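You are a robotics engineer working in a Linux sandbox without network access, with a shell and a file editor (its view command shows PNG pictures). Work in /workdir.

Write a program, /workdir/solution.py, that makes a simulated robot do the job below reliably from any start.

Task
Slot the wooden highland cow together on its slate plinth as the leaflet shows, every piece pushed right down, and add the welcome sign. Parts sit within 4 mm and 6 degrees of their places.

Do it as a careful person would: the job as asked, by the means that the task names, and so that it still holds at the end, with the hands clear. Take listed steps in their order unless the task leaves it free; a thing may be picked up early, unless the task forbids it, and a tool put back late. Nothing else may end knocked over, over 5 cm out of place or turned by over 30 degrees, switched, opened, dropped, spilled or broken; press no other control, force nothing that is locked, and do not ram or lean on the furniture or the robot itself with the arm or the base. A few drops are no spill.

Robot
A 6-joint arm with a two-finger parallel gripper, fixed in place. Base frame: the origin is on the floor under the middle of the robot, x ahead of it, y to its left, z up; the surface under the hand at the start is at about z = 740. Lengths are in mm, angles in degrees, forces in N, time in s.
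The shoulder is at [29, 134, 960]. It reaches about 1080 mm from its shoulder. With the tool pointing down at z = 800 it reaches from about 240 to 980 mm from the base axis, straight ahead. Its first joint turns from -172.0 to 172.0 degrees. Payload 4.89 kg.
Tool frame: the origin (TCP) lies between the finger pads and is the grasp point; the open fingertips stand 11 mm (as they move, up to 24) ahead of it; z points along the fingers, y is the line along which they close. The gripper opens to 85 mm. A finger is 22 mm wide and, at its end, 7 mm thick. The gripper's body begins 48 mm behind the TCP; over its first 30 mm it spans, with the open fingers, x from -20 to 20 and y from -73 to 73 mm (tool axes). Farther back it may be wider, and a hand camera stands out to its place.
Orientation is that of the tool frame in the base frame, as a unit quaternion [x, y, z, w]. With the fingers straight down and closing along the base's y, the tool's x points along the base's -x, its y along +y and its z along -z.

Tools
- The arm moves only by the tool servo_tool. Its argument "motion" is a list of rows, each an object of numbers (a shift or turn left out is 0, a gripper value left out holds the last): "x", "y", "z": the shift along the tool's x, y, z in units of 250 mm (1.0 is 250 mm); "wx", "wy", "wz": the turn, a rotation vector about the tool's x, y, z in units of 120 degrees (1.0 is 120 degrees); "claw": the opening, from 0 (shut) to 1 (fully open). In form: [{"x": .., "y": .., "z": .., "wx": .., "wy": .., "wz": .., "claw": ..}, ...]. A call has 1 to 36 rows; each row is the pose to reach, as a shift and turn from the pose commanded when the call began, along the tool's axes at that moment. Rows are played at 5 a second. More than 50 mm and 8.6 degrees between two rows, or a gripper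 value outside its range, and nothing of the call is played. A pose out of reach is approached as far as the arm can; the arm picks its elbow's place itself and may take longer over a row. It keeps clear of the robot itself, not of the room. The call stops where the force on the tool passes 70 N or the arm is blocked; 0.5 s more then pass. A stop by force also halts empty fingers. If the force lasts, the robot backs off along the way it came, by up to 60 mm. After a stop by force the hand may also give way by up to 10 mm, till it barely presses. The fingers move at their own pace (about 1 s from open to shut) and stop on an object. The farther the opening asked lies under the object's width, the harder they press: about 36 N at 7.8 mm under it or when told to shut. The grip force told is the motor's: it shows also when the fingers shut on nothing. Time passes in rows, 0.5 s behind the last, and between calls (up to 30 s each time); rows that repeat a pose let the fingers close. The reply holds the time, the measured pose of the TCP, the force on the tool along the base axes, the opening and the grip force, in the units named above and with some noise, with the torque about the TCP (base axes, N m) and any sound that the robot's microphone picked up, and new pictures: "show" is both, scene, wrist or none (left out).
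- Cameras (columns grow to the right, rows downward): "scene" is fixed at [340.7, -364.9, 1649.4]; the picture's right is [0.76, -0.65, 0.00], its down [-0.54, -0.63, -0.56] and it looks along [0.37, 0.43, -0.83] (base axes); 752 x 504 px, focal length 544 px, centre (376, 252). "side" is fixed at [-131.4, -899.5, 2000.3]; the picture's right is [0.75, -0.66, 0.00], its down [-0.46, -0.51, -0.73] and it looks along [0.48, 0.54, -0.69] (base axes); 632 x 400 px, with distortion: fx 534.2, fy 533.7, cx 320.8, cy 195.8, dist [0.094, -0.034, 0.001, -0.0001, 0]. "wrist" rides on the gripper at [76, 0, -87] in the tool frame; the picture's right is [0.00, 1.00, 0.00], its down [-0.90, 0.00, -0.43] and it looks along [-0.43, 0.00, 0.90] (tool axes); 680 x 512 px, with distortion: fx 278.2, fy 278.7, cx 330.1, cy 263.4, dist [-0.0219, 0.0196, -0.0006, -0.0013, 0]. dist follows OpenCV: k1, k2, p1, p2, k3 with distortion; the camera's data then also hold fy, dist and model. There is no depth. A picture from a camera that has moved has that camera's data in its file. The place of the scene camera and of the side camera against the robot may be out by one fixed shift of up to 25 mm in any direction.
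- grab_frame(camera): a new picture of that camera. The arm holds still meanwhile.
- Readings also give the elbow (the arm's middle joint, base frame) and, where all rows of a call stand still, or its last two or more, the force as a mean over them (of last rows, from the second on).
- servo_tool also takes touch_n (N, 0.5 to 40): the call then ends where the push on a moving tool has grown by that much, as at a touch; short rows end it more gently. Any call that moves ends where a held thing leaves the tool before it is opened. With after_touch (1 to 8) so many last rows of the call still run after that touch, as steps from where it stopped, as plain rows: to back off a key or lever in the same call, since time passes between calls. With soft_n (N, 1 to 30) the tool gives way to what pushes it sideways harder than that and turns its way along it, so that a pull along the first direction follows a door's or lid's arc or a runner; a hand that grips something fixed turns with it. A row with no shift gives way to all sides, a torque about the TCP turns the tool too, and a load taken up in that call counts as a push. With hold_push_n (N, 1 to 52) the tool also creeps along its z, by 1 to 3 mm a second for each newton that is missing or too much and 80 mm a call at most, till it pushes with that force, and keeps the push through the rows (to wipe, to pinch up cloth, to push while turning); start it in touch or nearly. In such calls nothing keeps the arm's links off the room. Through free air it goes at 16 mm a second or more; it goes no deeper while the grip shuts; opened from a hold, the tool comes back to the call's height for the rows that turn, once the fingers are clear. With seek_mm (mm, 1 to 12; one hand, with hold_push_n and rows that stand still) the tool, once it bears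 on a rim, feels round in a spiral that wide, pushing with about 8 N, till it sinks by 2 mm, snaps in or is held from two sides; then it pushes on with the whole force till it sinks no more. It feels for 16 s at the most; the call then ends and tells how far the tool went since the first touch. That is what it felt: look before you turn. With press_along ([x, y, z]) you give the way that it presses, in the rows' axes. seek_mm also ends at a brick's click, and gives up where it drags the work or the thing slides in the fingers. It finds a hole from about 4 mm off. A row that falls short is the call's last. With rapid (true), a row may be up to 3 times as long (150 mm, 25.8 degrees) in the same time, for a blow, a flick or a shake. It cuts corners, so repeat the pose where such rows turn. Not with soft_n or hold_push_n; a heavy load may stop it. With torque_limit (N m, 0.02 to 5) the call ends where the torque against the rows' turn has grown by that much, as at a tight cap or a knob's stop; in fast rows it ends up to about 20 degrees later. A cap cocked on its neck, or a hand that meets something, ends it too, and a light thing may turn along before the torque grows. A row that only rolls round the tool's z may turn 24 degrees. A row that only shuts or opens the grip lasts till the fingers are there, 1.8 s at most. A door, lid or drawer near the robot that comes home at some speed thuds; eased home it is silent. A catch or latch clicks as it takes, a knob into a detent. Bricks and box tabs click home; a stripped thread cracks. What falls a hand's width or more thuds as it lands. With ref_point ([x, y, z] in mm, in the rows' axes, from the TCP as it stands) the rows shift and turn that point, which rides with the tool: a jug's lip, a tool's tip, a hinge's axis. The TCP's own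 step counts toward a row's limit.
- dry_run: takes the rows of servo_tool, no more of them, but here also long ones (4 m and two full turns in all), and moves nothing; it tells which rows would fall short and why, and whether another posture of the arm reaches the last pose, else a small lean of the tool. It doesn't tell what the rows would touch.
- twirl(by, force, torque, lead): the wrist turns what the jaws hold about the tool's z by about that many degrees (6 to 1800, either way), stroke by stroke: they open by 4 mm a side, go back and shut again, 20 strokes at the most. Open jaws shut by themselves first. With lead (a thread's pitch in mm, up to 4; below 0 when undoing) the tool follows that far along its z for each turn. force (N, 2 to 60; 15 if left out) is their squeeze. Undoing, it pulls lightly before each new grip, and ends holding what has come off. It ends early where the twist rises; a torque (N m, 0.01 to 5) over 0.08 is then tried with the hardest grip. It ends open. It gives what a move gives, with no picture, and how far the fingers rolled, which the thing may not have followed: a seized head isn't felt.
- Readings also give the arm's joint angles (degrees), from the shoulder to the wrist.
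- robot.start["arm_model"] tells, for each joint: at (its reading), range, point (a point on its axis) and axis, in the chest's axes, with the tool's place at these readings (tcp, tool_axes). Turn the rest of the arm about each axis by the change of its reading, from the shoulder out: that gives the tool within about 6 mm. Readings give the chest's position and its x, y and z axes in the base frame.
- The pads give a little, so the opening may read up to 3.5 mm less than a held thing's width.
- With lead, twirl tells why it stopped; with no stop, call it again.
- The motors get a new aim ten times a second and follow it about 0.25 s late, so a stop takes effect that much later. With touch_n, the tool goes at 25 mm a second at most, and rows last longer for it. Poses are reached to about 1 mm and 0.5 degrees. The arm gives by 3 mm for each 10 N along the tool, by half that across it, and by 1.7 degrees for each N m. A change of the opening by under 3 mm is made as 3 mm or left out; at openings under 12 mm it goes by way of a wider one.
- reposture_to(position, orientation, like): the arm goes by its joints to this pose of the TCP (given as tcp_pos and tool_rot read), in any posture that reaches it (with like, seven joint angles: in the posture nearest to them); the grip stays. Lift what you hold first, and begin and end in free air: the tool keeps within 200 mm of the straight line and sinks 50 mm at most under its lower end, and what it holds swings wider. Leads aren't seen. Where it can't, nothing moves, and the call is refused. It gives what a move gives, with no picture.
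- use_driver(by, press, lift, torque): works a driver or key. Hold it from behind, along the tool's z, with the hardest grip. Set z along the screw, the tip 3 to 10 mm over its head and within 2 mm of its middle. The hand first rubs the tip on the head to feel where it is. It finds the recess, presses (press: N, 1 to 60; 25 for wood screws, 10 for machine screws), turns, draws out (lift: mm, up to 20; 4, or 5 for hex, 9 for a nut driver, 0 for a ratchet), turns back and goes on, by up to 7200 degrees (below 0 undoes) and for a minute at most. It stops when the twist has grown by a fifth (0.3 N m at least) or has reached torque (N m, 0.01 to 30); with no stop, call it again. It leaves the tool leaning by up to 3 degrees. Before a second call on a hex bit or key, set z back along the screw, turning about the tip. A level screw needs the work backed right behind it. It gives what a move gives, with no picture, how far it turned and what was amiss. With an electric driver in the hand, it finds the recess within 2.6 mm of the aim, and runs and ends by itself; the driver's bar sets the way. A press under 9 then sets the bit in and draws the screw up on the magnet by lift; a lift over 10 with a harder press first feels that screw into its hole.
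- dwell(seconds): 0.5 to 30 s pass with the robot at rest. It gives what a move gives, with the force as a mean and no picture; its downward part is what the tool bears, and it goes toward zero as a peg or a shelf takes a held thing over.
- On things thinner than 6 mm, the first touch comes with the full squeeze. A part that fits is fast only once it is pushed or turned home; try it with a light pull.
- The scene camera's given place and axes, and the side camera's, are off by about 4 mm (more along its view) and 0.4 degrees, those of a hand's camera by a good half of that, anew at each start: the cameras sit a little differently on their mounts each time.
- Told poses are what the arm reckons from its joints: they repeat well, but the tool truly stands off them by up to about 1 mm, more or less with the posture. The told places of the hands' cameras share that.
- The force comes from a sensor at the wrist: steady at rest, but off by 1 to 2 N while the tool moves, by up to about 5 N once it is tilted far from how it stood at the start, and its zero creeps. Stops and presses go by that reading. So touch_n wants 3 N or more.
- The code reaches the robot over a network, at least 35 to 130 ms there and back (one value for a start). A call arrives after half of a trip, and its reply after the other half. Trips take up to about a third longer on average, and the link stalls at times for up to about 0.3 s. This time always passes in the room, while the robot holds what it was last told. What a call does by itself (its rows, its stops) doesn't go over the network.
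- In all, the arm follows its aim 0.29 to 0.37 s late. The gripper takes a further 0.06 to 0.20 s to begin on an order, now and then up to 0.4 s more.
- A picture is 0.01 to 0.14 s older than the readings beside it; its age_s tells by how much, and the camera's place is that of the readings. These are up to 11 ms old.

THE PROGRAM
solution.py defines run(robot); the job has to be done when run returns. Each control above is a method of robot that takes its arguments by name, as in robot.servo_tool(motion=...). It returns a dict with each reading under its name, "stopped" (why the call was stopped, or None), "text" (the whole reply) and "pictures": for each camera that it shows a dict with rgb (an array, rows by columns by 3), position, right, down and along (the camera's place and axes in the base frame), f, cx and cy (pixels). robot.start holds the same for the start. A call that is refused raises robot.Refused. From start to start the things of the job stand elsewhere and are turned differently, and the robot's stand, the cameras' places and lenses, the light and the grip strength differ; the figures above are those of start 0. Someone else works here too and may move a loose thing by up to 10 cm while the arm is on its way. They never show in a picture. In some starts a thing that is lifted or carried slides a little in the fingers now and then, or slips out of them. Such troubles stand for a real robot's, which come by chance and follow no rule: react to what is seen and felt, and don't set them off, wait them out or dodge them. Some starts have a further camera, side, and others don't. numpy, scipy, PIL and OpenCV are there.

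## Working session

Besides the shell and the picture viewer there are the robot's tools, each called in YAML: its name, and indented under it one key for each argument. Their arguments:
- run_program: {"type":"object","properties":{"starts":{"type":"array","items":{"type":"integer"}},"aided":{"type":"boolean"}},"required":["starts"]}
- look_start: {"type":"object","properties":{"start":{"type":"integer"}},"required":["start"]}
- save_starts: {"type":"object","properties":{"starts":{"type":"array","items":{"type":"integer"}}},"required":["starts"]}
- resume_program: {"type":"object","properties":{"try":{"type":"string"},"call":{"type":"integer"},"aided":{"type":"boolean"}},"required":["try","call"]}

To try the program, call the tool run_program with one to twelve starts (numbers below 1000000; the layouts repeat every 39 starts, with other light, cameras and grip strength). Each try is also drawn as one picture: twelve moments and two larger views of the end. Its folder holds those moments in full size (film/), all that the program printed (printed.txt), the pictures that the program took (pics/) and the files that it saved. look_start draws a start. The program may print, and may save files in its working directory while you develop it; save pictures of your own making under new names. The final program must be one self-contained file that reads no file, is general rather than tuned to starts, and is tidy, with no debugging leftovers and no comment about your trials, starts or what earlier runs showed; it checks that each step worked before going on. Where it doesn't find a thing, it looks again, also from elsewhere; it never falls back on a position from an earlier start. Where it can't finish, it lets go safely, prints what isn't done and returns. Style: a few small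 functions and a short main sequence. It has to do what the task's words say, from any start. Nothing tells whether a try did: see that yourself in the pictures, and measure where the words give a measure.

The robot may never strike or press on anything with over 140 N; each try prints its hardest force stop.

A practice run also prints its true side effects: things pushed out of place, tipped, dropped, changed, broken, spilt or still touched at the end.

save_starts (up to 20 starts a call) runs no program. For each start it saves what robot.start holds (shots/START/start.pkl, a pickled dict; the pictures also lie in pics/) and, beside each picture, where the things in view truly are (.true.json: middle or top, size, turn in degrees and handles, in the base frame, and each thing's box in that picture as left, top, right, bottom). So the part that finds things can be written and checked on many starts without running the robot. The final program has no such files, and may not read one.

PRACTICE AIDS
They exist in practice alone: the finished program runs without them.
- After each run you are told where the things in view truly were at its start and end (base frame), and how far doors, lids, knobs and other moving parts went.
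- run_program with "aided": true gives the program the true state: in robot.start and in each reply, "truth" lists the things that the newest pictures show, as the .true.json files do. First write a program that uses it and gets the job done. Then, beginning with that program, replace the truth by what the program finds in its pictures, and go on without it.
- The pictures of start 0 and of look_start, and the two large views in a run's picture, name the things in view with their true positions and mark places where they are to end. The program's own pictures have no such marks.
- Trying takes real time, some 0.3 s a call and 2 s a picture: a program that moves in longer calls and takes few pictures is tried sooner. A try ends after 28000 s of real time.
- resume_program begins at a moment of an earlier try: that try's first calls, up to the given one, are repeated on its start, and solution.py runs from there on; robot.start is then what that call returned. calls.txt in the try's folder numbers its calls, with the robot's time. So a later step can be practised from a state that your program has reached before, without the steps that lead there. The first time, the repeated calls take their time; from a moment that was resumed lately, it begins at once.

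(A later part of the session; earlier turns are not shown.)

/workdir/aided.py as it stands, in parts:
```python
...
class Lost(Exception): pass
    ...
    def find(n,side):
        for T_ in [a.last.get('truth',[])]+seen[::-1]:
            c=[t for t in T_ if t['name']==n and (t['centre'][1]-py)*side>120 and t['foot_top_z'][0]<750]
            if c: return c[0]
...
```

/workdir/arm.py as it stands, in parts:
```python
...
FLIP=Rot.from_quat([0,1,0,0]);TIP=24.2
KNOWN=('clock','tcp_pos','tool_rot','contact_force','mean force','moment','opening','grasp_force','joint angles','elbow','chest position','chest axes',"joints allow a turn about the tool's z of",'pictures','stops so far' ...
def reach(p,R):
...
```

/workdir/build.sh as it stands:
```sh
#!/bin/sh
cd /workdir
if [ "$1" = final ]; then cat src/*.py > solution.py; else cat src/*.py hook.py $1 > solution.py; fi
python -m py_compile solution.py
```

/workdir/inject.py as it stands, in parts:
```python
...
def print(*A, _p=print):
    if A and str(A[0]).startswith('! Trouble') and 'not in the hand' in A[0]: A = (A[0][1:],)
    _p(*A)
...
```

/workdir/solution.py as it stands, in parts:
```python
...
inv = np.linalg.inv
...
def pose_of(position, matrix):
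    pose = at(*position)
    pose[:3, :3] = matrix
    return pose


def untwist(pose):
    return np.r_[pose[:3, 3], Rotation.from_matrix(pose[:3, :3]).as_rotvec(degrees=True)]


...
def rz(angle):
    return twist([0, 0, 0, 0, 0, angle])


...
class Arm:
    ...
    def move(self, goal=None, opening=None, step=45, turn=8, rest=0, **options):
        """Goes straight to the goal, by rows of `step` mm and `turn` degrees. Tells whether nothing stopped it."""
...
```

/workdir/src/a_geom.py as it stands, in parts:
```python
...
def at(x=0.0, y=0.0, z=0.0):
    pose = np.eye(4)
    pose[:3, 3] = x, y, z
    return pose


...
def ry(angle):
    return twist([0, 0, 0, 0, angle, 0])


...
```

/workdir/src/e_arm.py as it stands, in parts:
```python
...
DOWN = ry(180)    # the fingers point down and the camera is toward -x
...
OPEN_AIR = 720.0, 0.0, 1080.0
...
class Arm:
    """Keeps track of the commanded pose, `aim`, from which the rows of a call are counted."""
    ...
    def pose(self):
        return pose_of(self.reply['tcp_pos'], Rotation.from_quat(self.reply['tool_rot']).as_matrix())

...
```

```bash
cd /workdir && cat src/f_grips.py src/g_bench.py
```

```text
# ---------------------------------------------------------------- grips

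# Where the fingertips hold a standing piece (x, z), and how low over the table they fit in between its neighbours.
GRIPS = {'legs': (0, 64, 0), 'backbone': (0, 40, 0), 'large rib': (0, 72, 126.5), 'medium rib': (0, 64, 126.5),
         'small rib': (-17, 52, 114), 'horns': (0, 36, 136.5), 'face': (0, 50, 144), 'muzzle': (-17, 25, 102),
         'fringe': (0, 30, 143), 'sign': (38, 25, 0), 'tail': (0, 45, 126.5)}
LONG = 'backbone', 'sign'     # these have holders of their own, and go along the plinth


def plan_grip(piece, rest, mouth):
    """The tool's pose on a standing piece, and how far its holder is to be tipped, to stay in reach at both ends."""
    x, z, _ = GRIPS[piece.name]
    for angle in sorted(range(-42, 43), key=abs):
        tilt, tip = (angle, 0) if piece.stand.slots else (0, angle)
        hand = at(x, 0, z) @ ry(tilt) @ rz(180 * (piece.name in LONG)) @ DOWN @ at(z=-TIP)
        tipped = rest @ about((0, -15 * np.sign(tip), -FOOT), rx(tip))
        astride = rest @ about((x, 0, (z + piece.shape.high[2]) / 2), rx(tip)) @ hand
        if all(map(reachable, (astride, tipped @ at(z=40) @ hand, mouth @ hand))):
            return hand, tip, astride, tipped
    raise Trouble(f'the {piece.name} is out of reach')


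def strips(shape):
    """The finger-wide strips of a shape, in all directions: a cost, the strip's frame, and its points' x and z."""
    for angle in range(-180, 180, 15):
        for side in range(-120, 121, 10):
            frame = at(*shape.centre) @ ry(angle) @ at(side)
            x, _, z = apply(inv(frame), shape.face).T
            if np.ptp(x[np.abs(x) < 11] if (np.abs(x) < 3).any() else 0) > 18:
                yield abs(angle), abs(side), frame, x[np.abs(x) < 11], z[np.abs(x) < 11]


def pinches(shape):
    """Grips on the shape's faces: their cost, the tool's pose in the shape's frame, and the opening to come with."""
    for angle, side, frame, _, z in strips(shape):
        for depth, turn in itertools.product((24, 16, 10), (0, 180)):
            if (z > z.max() - depth).sum() > 13 * depth:
                yield angle + side + 3 * (24 - depth), frame @ at(z=z.max() - depth) @ rz(turn) @ DOWN @ at(z=-TIP), 16


def clamps(shape):
    """Grips on the shape's edges, in the same form. Edges that run along the pads cost least."""
    for _, side, frame, x, z in strips(shape):
        width, flat = np.ptp(z) + 1, min(np.ptp(x[z > z.max() - 1.6]), np.ptp(x[z < z.min() + 1.6]))
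        if width < 79 and flat > 2.5:
            for face, lean, roll in itertools.product((90, -90), (0, 20, -20, 40, -40), (0, 3, -3)):
                sink = THICK / 2 - 0.5 - 11 * np.sin(np.radians(abs(lean))) - abs(roll) / 3
                tips = frame @ at(z=(z.max() + z.min()) / 2) @ rx(face) @ at(z=sink) @ ry(lean) @ rx(57 * roll / width)
                cost = side + abs(lean) + 15 * abs(roll) + 600 / flat
                yield cost, tips @ at(z=-tip_at(width)), min(85, width + 12)


def is_free(shape, pose, points, way=(0, 0, 1)):
    """Whether the shape can be drawn out of the pose this way and then be lifted, or come in the same way."""
    face = apply(pose, shape.centre + 0.92 * (shape.face[::7] - shape.centre))
    tree = cKDTree(points[(points[:, 2] > face[:, 2].min() + 2) & (norm(points - face.mean(0), axis=1) < 200)])
    shifts = (min(far, 30) * np.array(way) + (0, 0, max(0, far - 30)) for far in range(10, 140, 4))
    return all(np.isfinite(tree.query(face + shift, distance_upper_bound=2)[0]).sum() < 4 for shift in shifts)


def can_come(tool, opening, points):
    """Whether the hand can come down behind the pose, go straight to it, and rise from it."""
    hover = tool @ at(z=-30)
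    poses = [tool, hover, at(z=30) @ hover, at(z=70) @ hover]
    if -0.6 < tool[2, 2] < -0.15 or not all(map(reachable, poses)):
        return False
    return not any(clashes(pose, opening, points) for pose in poses)


def grips_on(shape, pose, others, random):
    """The ways (hand, opening) to take the shape from the pose, the best first, though a little shuffled."""
    points = np.vstack([others, shape.body(pose)])
    grips = sorted([*pinches(shape), *clamps(shape)],
                   key=lambda grip: grip[0] + 60 * (pose @ grip[1])[2, 2] + 20 * random.random())
    return list(itertools.islice(((hand, opening) for _, hand, opening in grips if can_come(pose @ hand, opening, points)
                                  and is_free(shape, pose, others, -(pose @ hand)[:3, 2])), 150))


# ---------------------------------------------------------------- the bench

def rack(count):
    slots = RACK_PITCH * (np.arange(count) - (count - 1) / 2)
    return Stand('rack', holder(100, RACK_PITCH * count - 2, slots), [at(0, y, FOOT) for y in slots])


class Bench:
    """What is known of the things on the table, and the ways to look at them."""

    def __init__(self, arm):
        self.arm, self.edge, self.first_scan = arm, None, []
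        self.plinth = Stand('plinth', PLINTH)
        self.racks = [rack(6), rack(7)]
        self.holders = [Stand("backbone's holder", holder(170, 44, [0])), Stand("sign's holder", holder(120, 44, [0]))]
        self.stands = [self.plinth, *self.racks, *self.holders]
        for name, stand, x in zip(LONG, self.holders, (5, 0)):
            Piece(name, stand, at(x, 0, FOOT))

    def things(self, but=None):
        return [thing for stand in self.stands if stand is not but for thing in stand.things(but)]

    def skyline(self):
        return max(pose[2, 3] + shape.points[:, 2].max() for shape, pose in self.things())

    def obstacles(self, near):
        """Points all through the things, the table and the place of the leaflet, round about a point."""
        table = level_grid(near[:2], (200, 200), TABLE)[::2, ::2].reshape(-1, 3)
        inward = apply(inv(self.edge), table)[:, 0]
        front = [table[np.abs(inward - 2) < 4] - (0, 0, depth) for depth in (6, 12, 20, 40)]
        leaflet = [(175 + 0.4 * z, y, 120 + z) for y in range(-300, 301, 20) for z in range(0, 150, 20)]
        points = np.vstack([shape.body(pose) for shape, pose in self.things()] + [apply(self.plinth.pose, leaflet)])
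        return np.vstack([points[norm(points - near, axis=1) < 380], table[inward > -2], *front])

    def scan(self, shift=0):
        """Views of the whole table, from three rows of places."""
        self.arm.unwind()
        self.arm.move(opening=85)
        return [self.arm.look(leaned(at(x, y, HIGH) @ at(shift, shift) @ rz(yaw) @ DOWN))
                for x, first, last, yaw in ((830, -390, 480, 90), (960, 420, -450, 0), (650, -510, 360, -90))
                for y in np.linspace(first, last, 6)]

    def find_plinth(self, views):
        plinth = self.plinth
        (plinth.pose, score), = arrange(views, [plinth])
        if score > 0.4:
            near = [self.arm.look(leaned(plinth.pose @ at(z=z) @ rz(yaw) @ DOWN))
                    for z, yaw in ((280, 90), (170, 90), (170, 0), (170, -90), (280, 0))]
            if calibrate(near, plinth, self.arm.mount):
                print('plinth', plinth.pose[:2, 3], yaw_of(plinth.pose), 'mount', untwist(self.arm.mount))
                return
        plinth.pose = None

    def find_edge(self, views):
        """The table's front edge, before the plinth."""
        fits = [fit(views, self.plinth.pose @ at(x), [(RIM, np.eye(4))], [15 * X, 2 * RZ]) for x in range(-330, -120, 20)]
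        self.edge = max(fits, key=lambda found: found[1])[0]
        print(' edge', untwist(inv(self.plinth.pose) @ self.edge), sorted({round(float(f[1]), 2) for f in fits})[-3:])

    def survey(self, names):
        """Finds the stands, and which of the named pieces is where in the racks."""
        self.first_scan = self.scan()
        for views in self.first_scan[:6], self.first_scan, None:
            views = views or self.first_scan + self.scan(-60)
            if self.plinth.pose is None:
                self.find_plinth(views)
            found = arrange(views, self.stands[1:])
            if self.plinth.pose is not None and min(score for _, score in found) > 0.3:
                break
        else:
            raise Stuck('the kit was not found')
        for stand, (pose, _), way in zip(self.stands[1:], found, (X, X, None, -Y)):
            stand.pose = pose if way is None or pose[:3, 0] @ way[:3] > 0 else pose @ rz(180)
        self.find_edge(views)
        views = [view for stand in self.racks for view in self.follow(stand, sides=(-130, 0, 130), height=980)]
        identify(views, self.racks, names)

    def follow(self, stand, point=(0, 0, 20), turn=0, sides=(-70, 70), height=CLEAR):
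        """Looks at a point of the stand, and measures anew where it is, even if it has been moved."""
        for _ in range(4):
            known, yaw = stand.pose, yaw_of(stand.pose)
            views = self.arm.look_at(apply(known, point), yaw + turn, sides, height)
            others = self.things(but=stand)
            pose, score = placings(views, stand, [known], others)[0]
            nearby = candidates(views, stand.shape, known[:2, 3], (250, 250), yaw + np.arange(-44, 45, 2.0), 5)
            rivals = placings(views, stand, nearby, others)
            print(' follow', stand.name, untwist(inv(known) @ pose)[[0, 1, 5]], score, max([s for p, s in rivals if norm(p[:3, 3] - pose[:3, 3]) > 5] + [0.]))
            if rivals and rivals[0][1] > score + 0.05:
                pose, score = rivals[0]
            if score < 0.25:
                sides, height = (-150, 0, 150), HIGH
                continue
            stand.pose = pose
            if norm(pose[:3, 3] - known[:3, 3]) < 20:
                return views
            print('! moved', stand.name)
        raise Trouble(f'the {stand.name} was not found')

    def stays(self, stand, view):
        pose, score = placings([view], stand, [stand.pose], self.things(but=stand))[0]
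        print(' stays', stand.name, untwist(inv(stand.pose) @ pose)[[0, 1, 5]], score)
        return score > 0.22 and norm(pose[:3, 3] - stand.pose[:3, 3]) < 4

    def measure(self, piece):
        """Where in its slot the piece stands, and how it leans."""
        stand, (x, z, _) = piece.stand, GRIPS[piece.name]
        views = self.follow(stand, apply(piece.local, (x, 0, z)), yaw_of(piece.slot) + 180 * (piece.name in LONG))
        pose, score = fit_in_slot(views, piece.shape, stand.pose @ piece.slot, self.things(piece))
        print(' measure', piece.name, untwist(inv(stand.pose @ piece.slot) @ pose)[[0, 3]], score)
        if score < 0.2:
            raise Trouble(f'the {piece.name} is not in its slot')
        piece.local = inv(stand.pose) @ pose
        return pose

    def is_seated(self, piece, views):
        pose = self.plinth.pose @ piece.slot
        found, score = fit(views, pose, [(piece.shape, np.eye(4))], [3 * X, 3 * Y, 8 * Z], self.things(piece))
        print(' seat', piece.name, untwist(inv(pose) @ found)[:3], score)
        return score > 0.25 and np.abs((inv(pose) @ found)[:3, 3]).max() < 5

    def refit(self, views):
        """Measures anew the stands and the pieces in them, which a falling piece may have shifted."""
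        for stand in self.stands[1:]:
            pose, score = placings(views, stand, [stand.pose], self.things(but=stand))[0]
            stand.pose = pose if score > 0.3 else stand.pose
            for piece in stand.pieces:
                pose, score = fit(views, stand.pose @ piece.local, [(piece.shape, np.eye(4))], [15 * X, 5 * RX],
                                  self.things(piece))
                piece.local = inv(stand.pose) @ pose if score > 0.3 else piece.local

    def locate(self, piece, seat):
        """Looks all over the table for a piece that went astray. Gives its pose, and its place (stand, slot)
        if it stands where it was taken from, or in its seat."""
        places = piece.home, (self.plinth, seat)
        for again in False, True:
            views = self.scan()
            for stand, slot in places if again else ():
                views += self.arm.look_at((stand.pose @ slot)[:3, 3], 0, (-110, 110), 990)
            self.refit(views)
            things, slots = self.things(), [stand.pose @ slot for stand, slot in places]
            for view in views:
                view.ignore(things)
            found = [(*fit_in_slot(views, piece.shape, slot, things), place) for slot, place in zip(slots, places)]
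            found = [(pose, score + 0.06, place) for pose, score, place in found
                     if place is piece.home or norm(pose[:3, 3] - slots[1][:3, 3]) < 4]
            for view, before in zip(views, self.first_scan):
                view.compare(before)
            space = EdgeSpace(views, things)
            found += [(*fit_freely(views, piece.shape, pose, things), None) for pose in guesses(space, piece.shape, slots)]
            pose, score, place = max(found, key=lambda item: item[1])
            print(' locate', piece.name, *['%s %.2f %s |' % (np.int32(apply(p, piece.shape.centre)), s, c and c[0].name) for p, s, c in sorted([f for f in found if f[2] or f[0] is pose] + sorted([f for f in found if norm(f[0][:3, 3] - pose[:3, 3]) > 25], key=lambda f: -f[1])[:1], key=lambda f: -f[1])], 'up %.2f' % pose[2, 1])
            if score > 0.24:
                return pose, place
        raise Stuck(f'the {piece.name} was not found')

    def free_slots(self, piece):
        """Where the piece could be stood, as (stand, slot), the nearest to the robot first."""
        free = [(rack, slot @ rz(180 * (piece.name in LONG))) for rack in self.racks for slot in rack.slots
                if all(norm(other.slot[:3, 3] - slot[:3, 3]) > 10 for other in rack.pieces)]
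        return sorted(free + [piece.home], key=lambda place: norm((place[0].pose @ place[1])[:2, 3]))

    def ledges(self, shape):
        """Poses in which the shape lies over the table's edge where a level hand can come, first with its top outward."""
        places = [self.edge @ at(y=y) for y in sorted(range(-440, 441, 40), key=abs)]
        places = [place for place in places if reachable(place @ at(-70) @ ry(90))]
        for angle, place, face in itertools.product((0, 60, -60, 120, -120, 180), places, (90, -90)):
            turned = rz(face) @ rx(-face) @ ry(angle) @ at(*-shape.centre)
            inward = max(6, -35 - apply(turned, shape.face)[:, 0].min())
            yield place @ at(inward, 0, THICK / 2) @ turned
```

```bash
cd /workdir && cat src/a_geom.py src/b_kit.py hook.py inject.py rec.py x1.py
```

```text
"""Slots the wooden highland cow together on its plinth and adds the welcome sign.

Lengths are in mm, angles in degrees, poses are 4 x 4 matrices in the base frame.
Things are found by fitting the edges of their shapes to the wrist camera's pictures.
"""
import itertools

import cv2
import numpy as np
from scipy.ndimage import gaussian_filter
from scipy.optimize import least_squares, linear_sum_assignment
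from scipy.spatial import cKDTree
from scipy.spatial.distance import cdist
from scipy.spatial.transform import Rotation

# ---------------------------------------------------------------- poses

inv = np.linalg.inv
norm = np.linalg.norm


def at(x=0.0, y=0.0, z=0.0):
    pose = np.eye(4)
    pose[:3, 3] = x, y, z
    return pose


def twist(v):
    """The pose of a shift v[:3] and a rotation vector v[3:]."""
    pose = at(*v[:3])
    pose[:3, :3] = cv2.Rodrigues(np.radians(np.array(v[3:], float)))[0]
    return pose


def pose_of(position, matrix):
    pose = at(*position)
    pose[:3, :3] = matrix
    return pose


def untwist(pose):
    return np.r_[pose[:3, 3], Rotation.from_matrix(pose[:3, :3]).as_rotvec(degrees=True)]


def rx(angle):
    return twist([0, 0, 0, angle, 0, 0])


def ry(angle):
    return twist([0, 0, 0, 0, angle, 0])


def rz(angle):
    return twist([0, 0, 0, 0, 0, angle])


def apply(pose, points):
    return np.asarray(points) @ pose[:3, :3].T + pose[:3, 3]


def about(point, turn):
    return at(*point) @ turn @ inv(at(*point))


def raised(pose, height):
    return at(z=max(0, height - pose[2, 3])) @ pose


def yaw_of(pose):
    return np.degrees(np.arctan2(pose[1, 0], pose[0, 0]))


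X, Y, Z, RX, RY, RZ = np.eye(6)


# ---------------------------------------------------------------- the kit

TABLE = 740.0
THICK = 6.0       # of every piece
SLOT = 6.8        # width of every slot
FOOT = 6.0        # height of the slots' floors over the table, in holders and plinth
PLINTH_TOP = 20.0


class Shape:
    """An outline in the x-z plane of `frame`, with a thickness along its y."""

    def __init__(self, outline, thickness=THICK, frame=np.eye(4), holes=(), above=-1e3):
        self.outline = np.array(outline, float)
        self.to_flat = inv(frame)
        (x0, z0), (x1, z1) = self.outline.min(0), self.outline.max(0)
        self.low, self.high = np.array([x0, -thickness / 2, z0]), np.array([x1, thickness / 2, z1])
        solid = np.zeros((int(4 * (z1 - z0)) + 2, int(4 * (x1 - x0)) + 2), np.uint8)
        cv2.fillPoly(solid, [np.int32(4 * (self.outline - (x0, z0)))], 1)
        self.solid = cv2.erode(solid, np.ones((5, 5)), borderValue=0) > 0
        self.face = np.insert(np.argwhere(solid[2::4, 2::4].T) + (x0 + 0.5, z0 + 0.5), 1, 0, axis=1)
        self.centre = self.face.mean(0)
        ends = []
        for loop in [self.outline, *map(np.array, holes)]:
            for before, a, b in zip(np.roll(loop, 1, 0), loop, np.roll(loop, -1, 0)):
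                near, far = (a[0], self.low[1], a[1]), (a[0], self.high[1], a[1])
                ends += [(near, (b[0], near[1], b[1])), (far, (b[0], far[1], b[1]))]
                if (a - before) @ (b - a) < 0.8 * norm(a - before) * norm(b - a):
                    ends.append((near, far))
        points, steps = [], []
        for a, b in apply(frame, ends):
            count = max(1, round(norm(b - a) / 2.5))
            if min(a[2], b[2]) > above:
                points += [a + (b - a) * (k + 0.5) / count for k in range(count)]
                steps += [(b - a) / count] * count
        self.points, self.steps = np.array(points), np.array(steps)

    def body(self, pose):
        """Points all through the shape, a few mm apart."""
        layers = np.linspace(self.low[1], self.high[1], int(self.high[1] / 2) + 2)
        return apply(pose @ inv(self.to_flat), self.face[::11, None] + layers[:, None] * Y[:3]).reshape(-1, 3)

    def hides(self, pose, eye, points):
        """Which of the points this shape hides from the eye."""
        local = self.to_flat @ inv(pose)
        eye = apply(local, eye)
        rays = apply(local, points) - eye + 1e-9
        a, b = (self.low + 0.4 - eye) / rays, (self.high - 0.4 - eye) / rays
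        enter, leave = np.minimum(a, b).max(1).clip(0), np.maximum(a, b).min(1).clip(max=1)
        hidden = enter < leave
        depth = np.linspace(enter[hidden], leave[hidden], 14)
        cells = np.int32(4 * (eye + depth[..., None] * rays[hidden] - self.low))
        hidden[hidden] = self.solid[cells[..., 2], cells[..., 0]].any(0)
        return hidden


def mirrored(half):
    return half + [(-x, z) for x, z in half[::-1] if x]


def slotted(side, depth):
    """A symmetric piece: `side` runs up from its foot, the slot opens downward."""
    return Shape(mirrored([(SLOT / 2, depth), (SLOT / 2, 2), (SLOT / 2 + 2, 0)] + side))


def dome(width, height, shaggy=True):
    w = width / 2
    curve = np.array([(0, 1), (.31, .988), (.584, .938), (.776, .854), (.892, .741), (.969, .595), (1, .38)])
    curve = curve[::-1] * (w, height)
    side = []
    for x in np.arange(11, w - 8, 9) if shaggy else ():
        side += [(x - 2.5, 0), (x, 7), (x + 2.5, 0)]
    side += [(w - 5, 0), (w, 7)]
    for z in np.arange(16, 0.6 * height, 11) if shaggy else ():
        lower, upper = np.interp([z - 4.5, z], curve[:, 1], curve[:, 0])
        side += [(lower, z - 4.5), (upper - 4.5, z + 2), (upper, z)]
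    return side + [(x, z) for x, z in curve if z > side[-1][1] + 2]


def notch(x, rim, floor, way):
    """A slot at x with a chamfered mouth, for an outline that runs along `way` (+1 or -1)."""
    w, inward = way * SLOT / 2, np.sign(floor - rim) * 2
    return [(x - w - 2 * way, rim), (x - w, rim + inward), (x - w, floor),
            (x + w, floor), (x + w, rim + inward), (x + w + 2 * way, rim)]


def backbone():
    outline = [(-95, 7.6), (-88.6, 0)] + notch(-48, 0, 17, 1) + notch(48, 0, 17, 1)
    outline += [(72.5, 0), (84.6, 18), (156, 20.5), (156, 47)] + notch(146, 47, 32, -1) + [(136, 47), (133, 75)]
    for x, floor in (125, 61), (104, 50), (83, 55):
        outline += notch(x, 75, floor, -1)
    outline += [(74.2, 75), (69.7, 65)]
    for x in 60, 36, 12, -12, -36, -60, -84:
        outline += notch(x, 65, 42, -1)
    return Shape(outline + [(-95, 59.7)])


def holder(length, width, slots):
    """A block with slots along its x."""
    outline = [(-width / 2, 18), (-width / 2, 0), (width / 2, 0), (width / 2, 18)]
    for y in sorted(slots, reverse=True):
        outline += [(y + SLOT / 2, 18), (y + SLOT / 2, FOOT), (y - SLOT / 2, FOOT), (y - SLOT / 2, 18)]
    return Shape(outline, length, rz(90), above=17)


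def box(x, y, width, length):
    return [(x + i * width / 2, y + j * length / 2) for i, j in ((-1, -1), (1, -1), (1, 1), (-1, 1))]


# A piece's origin is the middle of its foot (the backbone's: between its legs), z is up.
SHAPES = {
    'legs': Shape(mirrored([(8, 44), (14, 34), (14, 0), (33, 0), (35, 2), (35, 16), (29, 89), (5.4, 89),
                            (3.4, 87), (3.4, 71)])),
    'backbone': backbone(),
    'large rib': slotted(dome(94, 97), 53),
    'medium rib': slotted(dome(84, 86), 49),
    'small rib': slotted(dome(72, 74), 44),
    'horns': slotted([(16, 0), (20.5, 5), (20.5, 37), (23, 40), (41, 40), (59.5, 49.5), (66, 70), (53, 58.5),
                      (38, 52.5), (0, 56.5)], 22),
    'face': slotted([(17, 0), (26, 25), (26, 41), (41, 40), (46, 47.5), (27, 57), (16.5, 68)], 30),
    'muzzle': slotted(dome(42, 43, shaggy=False), 22),
    'fringe': slotted(dome(54, 47), 15),
    'sign': Shape(mirrored([(49, 0), (50, 1), (50, 34), (46, 38)])),
    'tail': slotted(dome(48, 64), 36),
}
LEG_SLOTS, SIGN_SLOT = (38, -58), -56
# The plinth's origin is on the table under its middle; y points to the head, the sign is toward -x.
PLINTH = Shape(box(0, 0, 140, 260), PLINTH_TOP, at(z=PLINTH_TOP / 2) @ rx(-90), above=PLINTH_TOP - 1,
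               holes=[box(0, y, 70.8, SLOT) for y in LEG_SLOTS] + [box(SIGN_SLOT, 0, SLOT, 101.8)])
RIM = Shape(box(0, 0, 13, 600), 2, at(6.5, 0, -1) @ rx(-90), above=-1)      # the strip along the table's front edge
RACK_PITCH = 34


# ---- dev hook
import pickle as _pk, builtins as _bi, sys as _sys
np.set_printoptions(suppress=True, precision=2, linewidth=200)
_LOG = open('log.txt', 'w'); _OUT = open('data.pkl', 'wb'); _N = [0]; _TRUTH = [None]
def print(*A):
    t = ' '.join('%.2f' % a if isinstance(a, (float, np.floating)) else str(a) for a in A)
    _LOG.write('#%d ' % _N[0] + t + '\n'); _LOG.flush()
    if t.startswith(('Not done', '!', 'Done')): _bi.print(t[:500])
_move, _look = Arm.move, Arm.look
def _m(self, goal=None, *a, **k):
    ok = _move(self, goal, *a, **k); _N[0] += 1; r = self.reply
    if not ok:
        print('  stop', _sys._getframe(1).f_code.co_name, r['tcp_pos'], r['opening'], r['contact_force'], (r['stopped'] or 'OUT OF REACH')[:70])
    return ok
def _l(self, goal, **k):
    v = _look(self, goal, **k); r = self.reply; c = dict(r['pictures']['wrist']); c['rgb'] = cv2.imencode('.png', c['rgb'])[1]
    f = _sys._getframe(1); tags = []
    while f and f.f_code.co_name != 'run':
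        if not f.f_code.co_name.startswith('<'): tags.append(f.f_code.co_name)
        f = f.f_back
    _pk.dump(dict(tag=' '.join(tags), cam=c, truth=r.get('truth'), tcp=r['tcp_pos'], rot=r['tool_rot'], opening=r['opening'], call=_N[0], mount=self.mount), _OUT); _OUT.flush()
    return v
Arm.move, Arm.look = _m, _l


_carry, _pick = Job.carry, Job.pick
_P = {'legs': .3, 'backbone': .5, 'sign': .6, 'large rib': .2, 'medium rib': .2, 'small rib': .2}
def _c(self, stand, local):
    arm, bench, piece = self.arm, self.bench, self.piece
    if not hasattr(self, 'rng'): self.rng = np.random.default_rng(int(abs(self.plinth.pose[0, 3] * 1e6)))
    rng = self.rng
    if stand is self.plinth and not hasattr(piece, 'tested'):
        piece.tested = True
        if rng.random() < _P.get(piece.name, .4):
            over = leaned(raised(stand.pose @ local, bench.skyline() + 15) @ self.hand)
            if rng.random() < .35:
                arm.move(at(z=rng.uniform(.3, 1) * (over[2, 3] - arm.aim[2, 3])) @ arm.aim); arm.move(opening=9.5, rest=2); how = 'rise'
            else:
                arm.rise(over[2, 3]); way = untwist(inv(arm.aim) @ over); n = int(np.ceil(max(norm(way[:3]) / 45, norm(way[3:]) / 8))); k = rng.integers(0, n)
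                rows = [dict(zip(('x', 'y', 'z', 'wx', 'wy', 'wz'), (way * min(1, (i + 1) / n) / np.repeat((250, 120), 3)).tolist()), claw=0 if i < k else 14 / 85) for i in range(k + 3)]
                arm.reply = arm.robot.servo_tool(motion=rows); arm.aim = arm.pose; how = 'traverse %d/%d' % (k, n)
            arm.move(opening=0, rest=4)
            print('! DROP', piece.name, how)
            self.check_hold()
    return _carry(self, stand, local)
Job.carry = _c
def print(*A, _p=print):
    if A and str(A[0]).startswith('! Trouble') and 'not in the hand' in A[0]: A = (A[0][1:],)
    _p(*A)
def run(robot):
    job = Job(robot)
    job.bench.survey([step[0] for step in STEPS if step[0] not in LONG])
    for step in STEPS:
        try: job.add(*step)
        except (Stuck, robot.Refused) as t:
            print('! STUCK', t); job.let_go()
            if step[0] in ('legs', 'backbone'): return
            job.bench.first_scan = job.bench.scan()
    job.let_go()
import sys,re
for d in sys.argv[1:]:
    print('==',d); skip=0
    for l in open(d+'/log.txt'):
        w=l.split()
        if len(w)<2: continue
        if w[1] in('!','locate','fetch','Trouble:','Not') or w[1]=='stop' and (w[2] not in('lower','slot_sign','press_sign') or 'REACH' in l) or w[1]=='grip' and not 5<float(w[-1])<7 and float(w[-1])>0:
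            t=re.sub(r'\s+',' ',l.strip()); t=re.sub(r'(\d)\.\d+(?=[ \],])',lambda m:m.group(0) if w[1] in('locate','fetch') else m.group(1),t)
            t=t.replace('stopped in row','row').replace('the force on the tool changed by as much as was as','touch')
            print(' ',t[:165])


def run(robot):
    arm = Arm(robot)
    def row(goal):
        return dict(zip(('x', 'y', 'z', 'wx', 'wy', 'wz'), (untwist(inv(arm.aim) @ goal) / np.repeat((250, 120), 3)).tolist()))
    level = ry(-90) @ DOWN @ rz(90)
    top = at(720, 0, 1050) @ level
    arm.move(at(*top[:3, 3]) @ DOWN, opening=16)
    arm.reply = robot.reposture_to(position=top[:3, 3].tolist(), orientation=Rotation.from_matrix(top[:3, :3]).as_quat().tolist(), like=[0, 10, 0, 110, 55, -90, 0]); arm.aim = top
    why = set()
    for x in 490, 530, 570, 610, 650:
        line = ''
        for y in range(-400, 401, 80):
            r = robot.dry_run(motion=[row(at(720, y, 1050) @ level), row(at(x, y, 780) @ level), row(at(x, y, 743) @ level)])
            line += '.' if 'every row is in reach' in r else 'X'
            if line[-1] == 'X': why.add(r['text'].split(':')[2].split(';')[0])
        print('!', x, line)
    print('!', why)
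```

```bash
cd /workdir && ls runs | tail -20; python rec.py runs/027_start12 | tail -30; tail -12 runs/027_start12/calls.txt | cut -c1-400; tail -5 runs/027_start12/printed.txt | cut -c1-600
```

```text
022_start46
022_start47
023_start0
024_start1
024_start11
024_start2
024_start3
024_start4
024_start5
024_start6
024_start7
024_start8
024_start9
025_start0
026_start0
026_start3
027_start12
027_start13
027_start14
027_start15
== runs/027_start12
  #55 ! DROP legs traverse 6/7
  #55 Trouble: the legs is not in the hand
  #76 locate legs [ 784 -129 763] 0.61 None | [ 784 -157 775] 0.23 None | [ 790 -160 793] 0.16 plinth | [ 729 -441 793] 0.10 rack | up -1.00
  #76 fetch 150 axis [-0.02 -0.02 -1. ] at [ 0. -0.99 47.74] 78.00 to None [560.47 260.62 757.34] [-0. -0. -1.]
  #82 grip legs 66.70
  #113 locate legs [560 260 744] 0.69 None | [ 786 -157 793] 0.10 plinth | [ 786 -157 793] 0.10 plinth | [ 728 -437 793] 0.10 rack | up 1.00
  #113 fetch 150 axis [ 1. -0.01 0. ] at [-0. 0. 64.58] 16 to rack [679.6 264.98 834.7 ] [ 0. -0. -1.]
  #122 ! STUCK it found no way there; nothing moved
114 301.2 s servo_tool
115 329.2 s servo_tool
116 331.7 s servo_tool
117 335.7 s reposture_to
118 338.1 s servo_tool
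119 341.0 s servo_tool
120 343.4 s servo_tool
121 345.7 s servo_tool
122 347.1 s servo_tool
123 349.1 s servo_tool
124 351.4 s servo_tool
125 352.3 s servo_tool
           ~~~~~~~~~~~~^^
Refused: it found no way there; nothing moved
```

```bash
cd /workdir && cat runs/027_start12/calls.txt | tail -15; cat runs/027_start12/printed.txt | tail -30 | cut -c1-300; ls runs/027_start12; tail -12 runs/027_start12/log.txt | cut -c1-250
cat > x2.py <<'E'


def run(robot):
    arm = Arm(robot)
    r = robot.start
    print('!', r['tcp_pos'], r['tool_rot'], r['opening'], r['joint angles'])
    print('!', [(j['at'], j['range']) for j in r['arm_model']['joints']] if 'arm_model' in r and 'joints' in r['arm_model'] else r.get('arm_model'))
    q = Rotation.from_matrix(DOWN[:3, :3]).as_quat().tolist()
    for pos, like in [((720, 0, 1080), [0, 10, 0, 90, 100, 90, 0]), ((720, 0, 1080), [13, 12.1, 0, 93.5, 105.6, 90, 13.1]), ((720, 0, 1080), None), ((720, 0, 1050), [0, 10, 0, 90, 100, 90, 0]), ((650, 0, 1030), [0, 10, 0, 90, 100, 90, 0]), ((650, 200, 1030), [0, 10, 0, 90, 100, 90, 0])]:
        try:
            k = {'like': like} if like else {}
            r = robot.reposture_to(position=list(pos), orientation=q, **k)
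            print('! ok', pos, like, r['joint angles'], r['text'][:300]); break
        except robot.Refused as e:
            print('! refused', pos, like, e)
E
./build.sh x2.py
```

```text
111 296.0 s servo_tool
112 297.7 s servo_tool
113 299.4 s servo_tool
114 301.2 s servo_tool
115 329.2 s servo_tool
116 331.7 s servo_tool
117 335.7 s reposture_to
118 338.1 s servo_tool
119 341.0 s servo_tool
120 343.4 s servo_tool
121 345.7 s servo_tool
122 347.1 s servo_tool
123 349.1 s servo_tool
124 351.4 s servo_tool
125 352.3 s servo_tool
           ~~~~~~~~~~~~^^
Refused: it found no way there; nothing moved

During handling of the above exception, another exception occurred:

Traceback (most recent call last):
  File "solution.py", line 1376, in run
    print('! STUCK', t); job.let_go()
                         ~~~~~~~~~~^^
  File "solution.py", line 1299, in let_go
    arm.unwind()
    ~~~~~~~~~~^^
  File "solution.py", line 754, in unwind
    self.turn_over(DOWN) if is_level(self.aim) else self.move(plain(self.aim))
    ~~~~~~~~~~~~~~^^^^^^
  File "solution.py", line 749, in turn_over
    self.reply = self.robot.reposture_to(position=list(OPEN_AIR), orientation=turn.tolist(), like=like)
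                 ~~~~~~~~~~~~~~~~~~~~~~~^^^^^^^^^^^^^^^^^^^^^^^^^^^^^^^^^^^^^^^^^^^^^^^^^^^^^^^^^^^^^^^
Refused: it found no way there; nothing moved
calls.txt
data.pkl
film
film.png
log.txt
pics
printed.txt
solution.py
#50  stays rack [ 0.21  0.13 -0.05] 0.51
#51  tip 0 tilt 0.00
#52  grip legs 5.90
#55 ! DROP legs traverse 6/7
#55  Trouble: the legs is not in the hand
#76  locate legs [ 784 -129  763] 0.61 None | [ 784 -157  775] 0.23 None | [ 790 -160  793] 0.16 plinth | [ 729 -441  793] 0.10 rack | up -1.00
#76  fetch 150  axis [-0.02 -0.02 -1.  ] at [ 0.   -0.99 47.74] 78.00 to None [560.47 260.62 757.34] [-0. -0. -1.]
#82  grip legs 66.70
#113  locate legs [560 260 744] 0.69 None | [ 786 -157  793] 0.10 plinth | [ 786 -157  793] 0.10 plinth | [ 728 -437  793] 0.10 rack | up 1.00
#113  fetch 150  axis [ 1.   -0.01  0.  ] at [-0.    0.   64.58] 16 to rack [679.6  264.98 834.7 ] [ 0. -0. -1.]
#119  grip legs 5.90
#122 ! STUCK it found no way there; nothing moved
```

resume_program:
  try: "027_start12"
  call: 123

```text
start 12: the program ran to its end; ended at 349 s after 6 calls; force stops 0; side effects: cow legs is still touched; picture: runs/028_start12/film.png
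truly, at the start (base frame, mm): large rib middle [692.0, 297.0, 794.0], turned -19.0 degrees; pair of legs middle [681.0, 265.0, 790.0], turned -19.0 degrees; cow face middle [671.0, 233.0, 780.0], turned -19.0 degrees; small rib middle [660.0, 201.0, 783.0], turned -19.0 degrees; cow muzzle middle [649.0, 169.0, 767.0], turned -19.0 degrees; medium rib middle [638.0, 136.0, 789.0], turned -19.0 degrees; cow tail middle [741.0, -341.0, 778.0], turned -7.0 degrees; medium rib middle [737.0, -375.0, 789.0], turned -7.0 degrees; pair of horns middle [733.0, -409.0, 783.0], turned -7.0 degrees; pair of legs middle [729.0, -443.0, 790.0], turned -7.0 degrees; small rib middle [725.0, -476.0, 783.0], turned -7.0 degrees; cow fringe middle [721.0, -510.0, 769.0], turned -7.0 degrees; large rib middle [716.0, -544.0, 794.0], turned -7.0 degrees; cow backbone middle [860.0, 258.0, 783.0], turned -76.0 degrees; welcome sign middle [873.0, -397.0, 765.0], turned -82.0 degrees
truly, at the end (base frame, mm): large rib middle [692.0, 297.0, 794.0], turned -19.0 degrees; pair of legs middle [790.0, -62.0, 791.0], turned 0.0 degrees; cow face middle [671.0, 233.0, 780.0], turned -19.0 degrees; small rib middle [660.0, 201.0, 783.0], turned -19.0 degrees; cow muzzle middle [649.0, 169.0, 767.0], turned -19.0 degrees; medium rib middle [638.0, 136.0, 789.0], turned -19.0 degrees; cow tail middle [741.0, -341.0, 778.0], turned -7.0 degrees; medium rib middle [737.0, -375.0, 789.0], turned -7.0 degrees; pair of horns middle [733.0, -409.0, 783.0], turned -7.0 degrees; pair of legs middle [565.0, 261.0, 1036.0], turned 90.0 degrees; small rib middle [725.0, -476.0, 783.0], turned -7.0 degrees; cow fringe middle [721.0, -510.0, 769.0], turned -7.0 degrees; large rib middle [716.0,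 -544.0, 794.0], turned -7.0 degrees; cow backbone middle [860.0, 258.0, 783.0], turned -76.0 degrees; welcome sign middle [873.0, -397.0, 765.0], turned -82.0 degrees; slotted holder middle [665.0, 217.0, 749.0], turned -109.0 degrees
! [519.0, 260.9, 1035.4] [0.503, 0.497, 0.502, 0.498] 5.90 [27.0, 1.3, 0.0, 128.3, 39.6, -117.1, -89.6]
! {'at': [-74.93, 14.72, 0.0, 87.13, 101.76, 90.06, -74.99], 'range': [[-170.0, 170.0], [-95.0, 112.0], [0.0, 0.0], [2.0, 164.0], [-66.0, 273.0], [-170.0, 170.0], [-175.0, 175.0]], 'point': [[60.0, 0.0, 0.0], [193.3, 35.9, 0.0], [193.3, 35.9, 0.0], [94.8, -102.5, 411.0], [194.6, -472.9, 330.5], [317.2, -439.9, 330.5], [343.1, -536.3, 230.3]], 'axis': [[0.0, 0.0, 1.0], [0.9656, 0.26, 0.0], [0.0, 0.0, 0.0], [0.9656, 0.26, 0.0], [-0.9656, -0.26, 0.0], [-0.26, 0.9656, 0.0017], [-0.0014, 0.0014, -1.0
! refused (720, 0, 1080) [0, 10, 0, 90, 100, 90, 0] it found no way there; nothing moved
! refused (720, 0, 1080) [13, 12.1, 0, 93.5, 105.6, 90, 13.1] it found no way there; nothing moved
! refused (720, 0, 1080) None it found no way there; nothing moved
! refused (720, 0, 1050) [0, 10, 0, 90, 100, 90, 0] it found no way there; nothing moved
! refused (650, 0, 1030) [0, 10, 0, 90, 100, 90, 0] it found no way there; nothing moved
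! refused (650, 200, 1030) [0, 10, 0, 90, 100, 90, 0] it found no way there; nothing moved
```

```bash
cd /workdir && cat > x2.py <<'E'


def run(robot):
    arm = Arm(robot); arm.shut = True
    r = robot.start
    def rp(pos, R, like=None):
        q = Rotation.from_matrix(R[:3, :3]).as_quat().tolist()
        try:
            k = {'like': like} if like else {}
            r = robot.reposture_to(position=list(pos), orientation=q, **k)
            arm.reply = r; arm.aim = arm.pose
            print('! ok', pos, like, r['joint angles'], r['opening'], r['text'][:200]); return True
        except robot.Refused as e:
            print('! refused', pos, like, e)
    L = arm.pose
    rp((720, 0, 1080), L)
    arm.move(pose_of((720, 0, 1080), L[:3, :3])); print('!', arm.reply['joint angles'])
    def row(goal):
        return dict(zip(('x', 'y', 'z', 'wx', 'wy', 'wz'), (untwist(inv(arm.aim) @ goal) / np.repeat((250, 120), 3)).tolist()))
    for R in DOWN, DOWN @ rz(90), DOWN @ rz(-90):
        print('!', robot.dry_run(motion=[row(pose_of((720, 0, 1080), R[:3, :3]))])['text'][:400])
    for R in DOWN, DOWN @ rz(90), DOWN @ rz(-90):
        if rp((720, 0, 1080), R, [0, 10, 0, 90, 100, 90, 0]): return
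    arm.move(opening=30, rest=5)
    rp((720, 0, 1080), DOWN, [0, 10, 0, 90, 100, 90, 0])
E
./build.sh x2.py; grep -n "repost" -A3 runs/025_start0/solution.py | tail -40; cat runs/025_start0/printed.txt | cut -c1-250 | head -30
```

```text
1296:            arm.reply = robot.reposture_to(position=goal[:3, 3].tolist(), orientation=Rotation.from_matrix(goal[:3, :3]).as_quat().tolist(), like=like)
1297-            arm.aim = goal
1298-            print('! repo', arm.reply['joint angles'], arm.reply['stopped']); return True
1299-        except robot.Refused as e:
! repo [-18.7, 10.2, 0.0, 114.8, 35.0, -71.4, -90.0] None
! 0 90 False [504.4   0.8 785.7] False False [-39.6, 53.5, 0.0, 153.8, 117.3, -50.5, -90.0] True
! repo [-11.8, 22.0, 0.0, 76.6, 98.4, 89.9, -11.8] None
! repo [-18.6, 10.2, 0.0, 114.8, 34.9, -71.5, 89.9] None
! 0 -90 False [504.1   0.3 785.1] False False [-39.5, 53.7, 0.0, 153.7, 117.3, -50.5, 89.9] True
! repo [-11.7, 21.8, 0.0, 76.9, 98.8, 89.9, -11.7] None
! repo [-31.6, 11.7, 0.0, 113.1, 34.6, -58.4, -90.0] None
! -100 90 True [ 495.  -100.2  773.1] False False [-65.5, 50.9, 0.0, 153.0, 113.7, -24.6, -90.1] True
! repo [-20.2, 22.9, 0.0, 75.3, 98.3, 89.9, -20.5] None
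! repo [-31.7, 11.7, 0.0, 113.3, 35.3, -58.3, 90.1] None
! -100 -90 True [ 495.1 -100.   773.2] False False [-65.4, 50.9, 0.0, 153.0, 113.8, -24.7, 89.9] True
! repo [-20.2, 23.1, 0.0, 75.1, 98.1, 89.9, -20.3] None
! repo [-42.5, 15.9, 0.0, 107.7, 33.8, -47.5, -89.9] None
! -200 90 True [ 494.6 -199.7  773. ] False False [-74.8, 46.2, 0.0, 143.1, 99.7, -15.1, -89.6] True
! repo [-28.0, 26.2, 0.0, 70.5, 96.7, 90.0, -28.0] None
! repo [-4.8, 11.7, 0.0, 113.1, 35.0, -85.1, -89.8] None
! 100 90 True [494.8 100.3 773.4] True True [-9.5, 54.8, 0.0, 147.5, 112.5, -80.3, -89.8] True
! repo [-2.9, 23.0, 0.0, 75.3, 98.3, 90.1, -2.8] None
! repo [-4.8, 11.6, 0.0, 113.0, 34.4, -85.1, 90.0] None
! 100 -90 True [494.9  99.8 774.2] True True [-9.5, 54.4, 0.0, 147.5, 111.9, -80.4, 90.0] True
! repo [-3.0, 23.0, 0.0, 75.3, 98.3, 90.0, -3.1] None
```

resume_program:
  try: "027_start12"
  call: 123

```text
start 12: the program ran to its end; ended at 359 s after 10 calls; force stops 0; side effects: none; picture: runs/029_start12/film.png
truly, at the start (base frame, mm): large rib middle [692.0, 297.0, 794.0], turned -19.0 degrees; pair of legs middle [681.0, 265.0, 790.0], turned -19.0 degrees; cow face middle [671.0, 233.0, 780.0], turned -19.0 degrees; small rib middle [660.0, 201.0, 783.0], turned -19.0 degrees; cow muzzle middle [649.0, 169.0, 767.0], turned -19.0 degrees; medium rib middle [638.0, 136.0, 789.0], turned -19.0 degrees; cow tail middle [741.0, -341.0, 778.0], turned -7.0 degrees; medium rib middle [737.0, -375.0, 789.0], turned -7.0 degrees; pair of horns middle [733.0, -409.0, 783.0], turned -7.0 degrees; pair of legs middle [729.0, -443.0, 790.0], turned -7.0 degrees; small rib middle [725.0, -476.0, 783.0], turned -7.0 degrees; cow fringe middle [721.0, -510.0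, 769.0], turned -7.0 degrees; large rib middle [716.0, -544.0, 794.0], turned -7.0 degrees; cow backbone middle [860.0, 258.0, 783.0], turned -76.0 degrees; welcome sign middle [873.0, -397.0, 765.0], turned -82.0 degrees
truly, at the end (base frame, mm): large rib middle [692.0, 297.0, 794.0], turned -19.0 degrees; pair of legs middle [790.0, -62.0, 790.0], turned 0.0 degrees; cow face middle [671.0, 233.0, 780.0], turned -19.0 degrees; small rib middle [660.0, 201.0, 783.0], turned -19.0 degrees; cow muzzle middle [649.0, 169.0, 767.0], turned -19.0 degrees; medium rib middle [638.0, 136.0, 789.0], turned -19.0 degrees; cow tail middle [741.0, -341.0, 778.0], turned -7.0 degrees; medium rib middle [737.0, -375.0, 789.0], turned -7.0 degrees; pair of horns middle [733.0, -409.0, 783.0], turned -7.0 degrees; pair of legs middle [756.0, 1.0, 763.0], turned 90.0 degrees; small rib middle [725.0, -476.0, 783.0], turned -7.0 degrees; cow fringe middle [721.0, -510.0, 769.0], turned -7.0 degrees; large rib middle [716.0, -544.0, 794.0], turned -7.0 degrees; cow backbone middle [860.0, 258.0, 783.0], turned -76.0 degrees; welcome sign middle [873.0, -397.0, 765.0], turned -82.0 degrees; slate plinth middle [790.0, -100.0, 750.0], turned -90.0 degrees
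! ok (720, 0, 1080) None [-18.7, 8.0, 0.0, 112.8, 30.9, -71.4, -89.4] 5.90 clock: 351.0
tcp_pos: [720.1, -0.5, 1080.3]
tool_rot: [0.502, 0.497, 0.502, 0.499]
contact_force: [1.3, -2.3, -1.4]
moment: [0.04, -0.15, 0.47]
opening: 5.9
grasp_force: 37.6
joint angles: [-18.7, 8.0
! [-18.5, 8.1, 0.0, 112.9, 31.1, -71.6, -89.4]
! would fall short: row 1 (row 1: joint 4 at its end (1 is at the shoulder); short by 2.0 mm and 43.0 degrees; another posture of the arm reaches the last pose)
! would fall short: row 1 (row 1: joint 4 at its end (1 is at the shoulder); short by 1.0 mm and 28.0 degrees; another posture of the arm reaches the last pose)
! would fall short: row 1 (row 1: joint 4 at its end (1 is at the shoulder); short by 2.0 mm and 70.0 degrees; another posture of the arm reaches the last pose)
! refused (720, 0, 1080) [0, 10, 0, 90, 100, 90, 0] it found no way there; nothing moved
! refused (720, 0, 1080) [0, 10, 0, 90, 100, 90, 0] it found no way there; nothing moved
! refused (720, 0, 1080) [0, 10, 0, 90, 100, 90, 0] it found no way there; nothing moved
! ok (720, 0, 1080) [0, 10, 0, 90, 100, 90, 0] [-11.7, 21.5, 0.0, 73.4, 94.9, 90.2, -11.6] 30.00 clock: 358.6
tcp_pos: [720.1, -0.4, 1079.8]
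tool_rot: [0.001, 1.0, -0.002, 0.0]
contact_force: [0.6, 0.9, -0.6]
moment: [-0.15, 0.1, 0.0]
opening: 30.0
grasp_force: 0.0
joint angles: [-11.7, 21.5, 0.0
```

```bash
cd /workdir && cat > x2.py <<'E'


def run(robot):
    arm = Arm(robot); arm.shut = True
    LEVEL = ry(-90) @ DOWN @ rz(180)
    print('!', LEVEL[:3, :3].round(1).tolist())
    def go(R, **k):
        ok = arm.move(at(*OPEN_AIR) @ R, **k); r = arm.reply
        print('!', ok, r['clock'], r['joint angles'], r['opening'], untwist(inv(at(*OPEN_AIR) @ R) @ arm.pose), r['stopped'], r['text'][r['text'].find('chest axes'):][80:300].replace('\n', ' '))
    go(pose_of((0, 0, 0), arm.pose[:3, :3]))
    for yaw in 100, 120:
        go(LEVEL); go(rz(yaw) @ LEVEL); go(DOWN)
        go(rz(yaw) @ LEVEL); go(LEVEL)
E
./build.sh x2.py
```

```text
(no output)
```

resume_program:
  try: "027_start12"
  call: 123

```text
start 12: the program ran to its end; ended at 378 s after 11 calls; force stops 0; side effects: cow legs is still touched; picture: runs/030_start12/film.png
truly, at the start (base frame, mm): large rib middle [692.0, 297.0, 794.0], turned -19.0 degrees; pair of legs middle [681.0, 265.0, 790.0], turned -19.0 degrees; cow face middle [671.0, 233.0, 780.0], turned -19.0 degrees; small rib middle [660.0, 201.0, 783.0], turned -19.0 degrees; cow muzzle middle [649.0, 169.0, 767.0], turned -19.0 degrees; medium rib middle [638.0, 136.0, 789.0], turned -19.0 degrees; cow tail middle [741.0, -341.0, 778.0], turned -7.0 degrees; medium rib middle [737.0, -375.0, 789.0], turned -7.0 degrees; pair of horns middle [733.0, -409.0, 783.0], turned -7.0 degrees; pair of legs middle [729.0, -443.0, 790.0], turned -7.0 degrees; small rib middle [725.0, -476.0, 783.0], turned -7.0 degrees; cow fringe middle [721.0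, -510.0, 769.0], turned -7.0 degrees; large rib middle [716.0, -544.0, 794.0], turned -7.0 degrees; cow backbone middle [860.0, 258.0, 783.0], turned -76.0 degrees; welcome sign middle [873.0, -397.0, 765.0], turned -82.0 degrees
truly, at the end (base frame, mm): large rib middle [692.0, 297.0, 794.0], turned -19.0 degrees; pair of legs middle [790.0, -62.0, 791.0], turned 0.0 degrees; cow face middle [671.0, 233.0, 780.0], turned -19.0 degrees; small rib middle [660.0, 201.0, 783.0], turned -19.0 degrees; cow muzzle middle [649.0, 169.0, 767.0], turned -19.0 degrees; medium rib middle [638.0, 136.0, 789.0], turned -19.0 degrees; cow tail middle [741.0, -341.0, 778.0], turned -7.0 degrees; medium rib middle [737.0, -375.0, 789.0], turned -7.0 degrees; pair of horns middle [733.0, -409.0, 783.0], turned -7.0 degrees; pair of legs middle [744.0, 38.0, 1081.0], turned 120.0 degrees; small rib middle [725.0, -476.0, 783.0], turned -7.0 degrees; cow fringe middle [721.0, -510.0, 769.0], turned -7.0 degrees; large rib middle [716.0, -544.0, 794.0], turned -7.0 degrees; cow backbone middle [860.0, 258.0, 783.0], turned -76.0 degrees; welcome sign middle [873.0, -397.0, 765.0], turned -82.0 degrees; slate plinth middle [790.0, -100.0, 750.0], turned -90.0 degrees
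! [[-0.0, -0.0, 1.0], [0.0, -1.0, 0.0], [1.0, 0.0, 0.0]]
! True 351.40 [-18.7, 7.8, 0.0, 112.7, 30.6, -71.3, -89.4] 5.90 [-0.28  1.7  -0.4   0.    0.11  0.11] None 
! True 354.40 [-18.6, 7.8, 0.0, 112.8, 30.8, -71.8, -0.2] 5.90 [ 1.5   0.2  -0.6  -0.32  0.08 -0.16] None 
! True 357.70 [-29.2, 52.4, 0.0, 42.8, 5.9, 39.2, 0.6] 5.90 [ 1.8  -0.81  0.04  0.04 -0.38  0.21] None 
! True 361.40 [-11.6, 21.4, 0.0, 73.2, 94.6, 90.3, -11.4] 5.90 [ 0.8  -0.3  -2.1   0.34  0.11  0.23] None 
! True 365.00 [-29.3, 52.4, 0.0, 42.8, 5.9, 39.0, 0.5] 5.90 [ 1.7  -0.1  -0.59 -0.19 -0.53 -0.13] None 
! True 368.40 [-18.6, 7.8, 0.0, 112.8, 30.7, -71.7, -0.5] 5.90 [ 1.1   0.5  -0.7  -0.32 -0.   -0.49] None 
! True 369.30 [-18.6, 7.8, 0.0, 112.8, 30.6, -71.6, -0.5] 5.90 [ 1.9   0.1  -0.7  -0.16 -0.   -0.49] None 
! False 373.10 [-25.3, 72.8, 0.0, 3.0, -13.9, 52.4, 0.2] 5.90 [ 1.3  -1.72  1.22 -2.93 -0.22  0.06] None 
! False 374.00 [-24.9, 72.5, 0.0, 1.7, -11.6, 53.5, 0.8] 5.90 [  2.5    1.    -0.5  -47.23  76.75  47.62] None 
! False 374.80 [-25.0, 71.7, 0.0, 3.7, -11.1, 53.6, 0.7] 5.90 [ 0.7  -3.    2.2  -1.37 -2.86 -1.37] None 
! False 377.70 [-34.8, 21.0, 0.0, 97.2, 57.1, 1.6, 27.3] 5.90 [ 0.9  -0.4  -1.9  56.57  0.08 -1.86] None
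```

```bash
cd /workdir && cat > x2.py <<'E'


def run(robot):
    arm = Arm(robot); arm.shut = True
    LEVEL = ry(-90) @ DOWN @ rz(180)
    P = 670, 60, 1080
    def go(R, say=True, **k):
        ok = arm.move(at(*P) @ R, **k); r = arm.reply
        if say: print('!', ok, r['clock'], r['joint angles'], untwist(inv(at(*P) @ R) @ arm.pose)[3:])
    go(pose_of((0, 0, 0), arm.pose[:3, :3]))
    for err in 0, 1, -1, 2, -2, 4:
        print('! err', err)
        go(LEVEL @ ry(err), 0); go(rz(100) @ LEVEL @ ry(err)); go(DOWN, 0)
        go(rz(100) @ LEVEL @ ry(err), 0); go(LEVEL @ ry(err))
E
./build.sh x2.py
```

```text
(no output)
```

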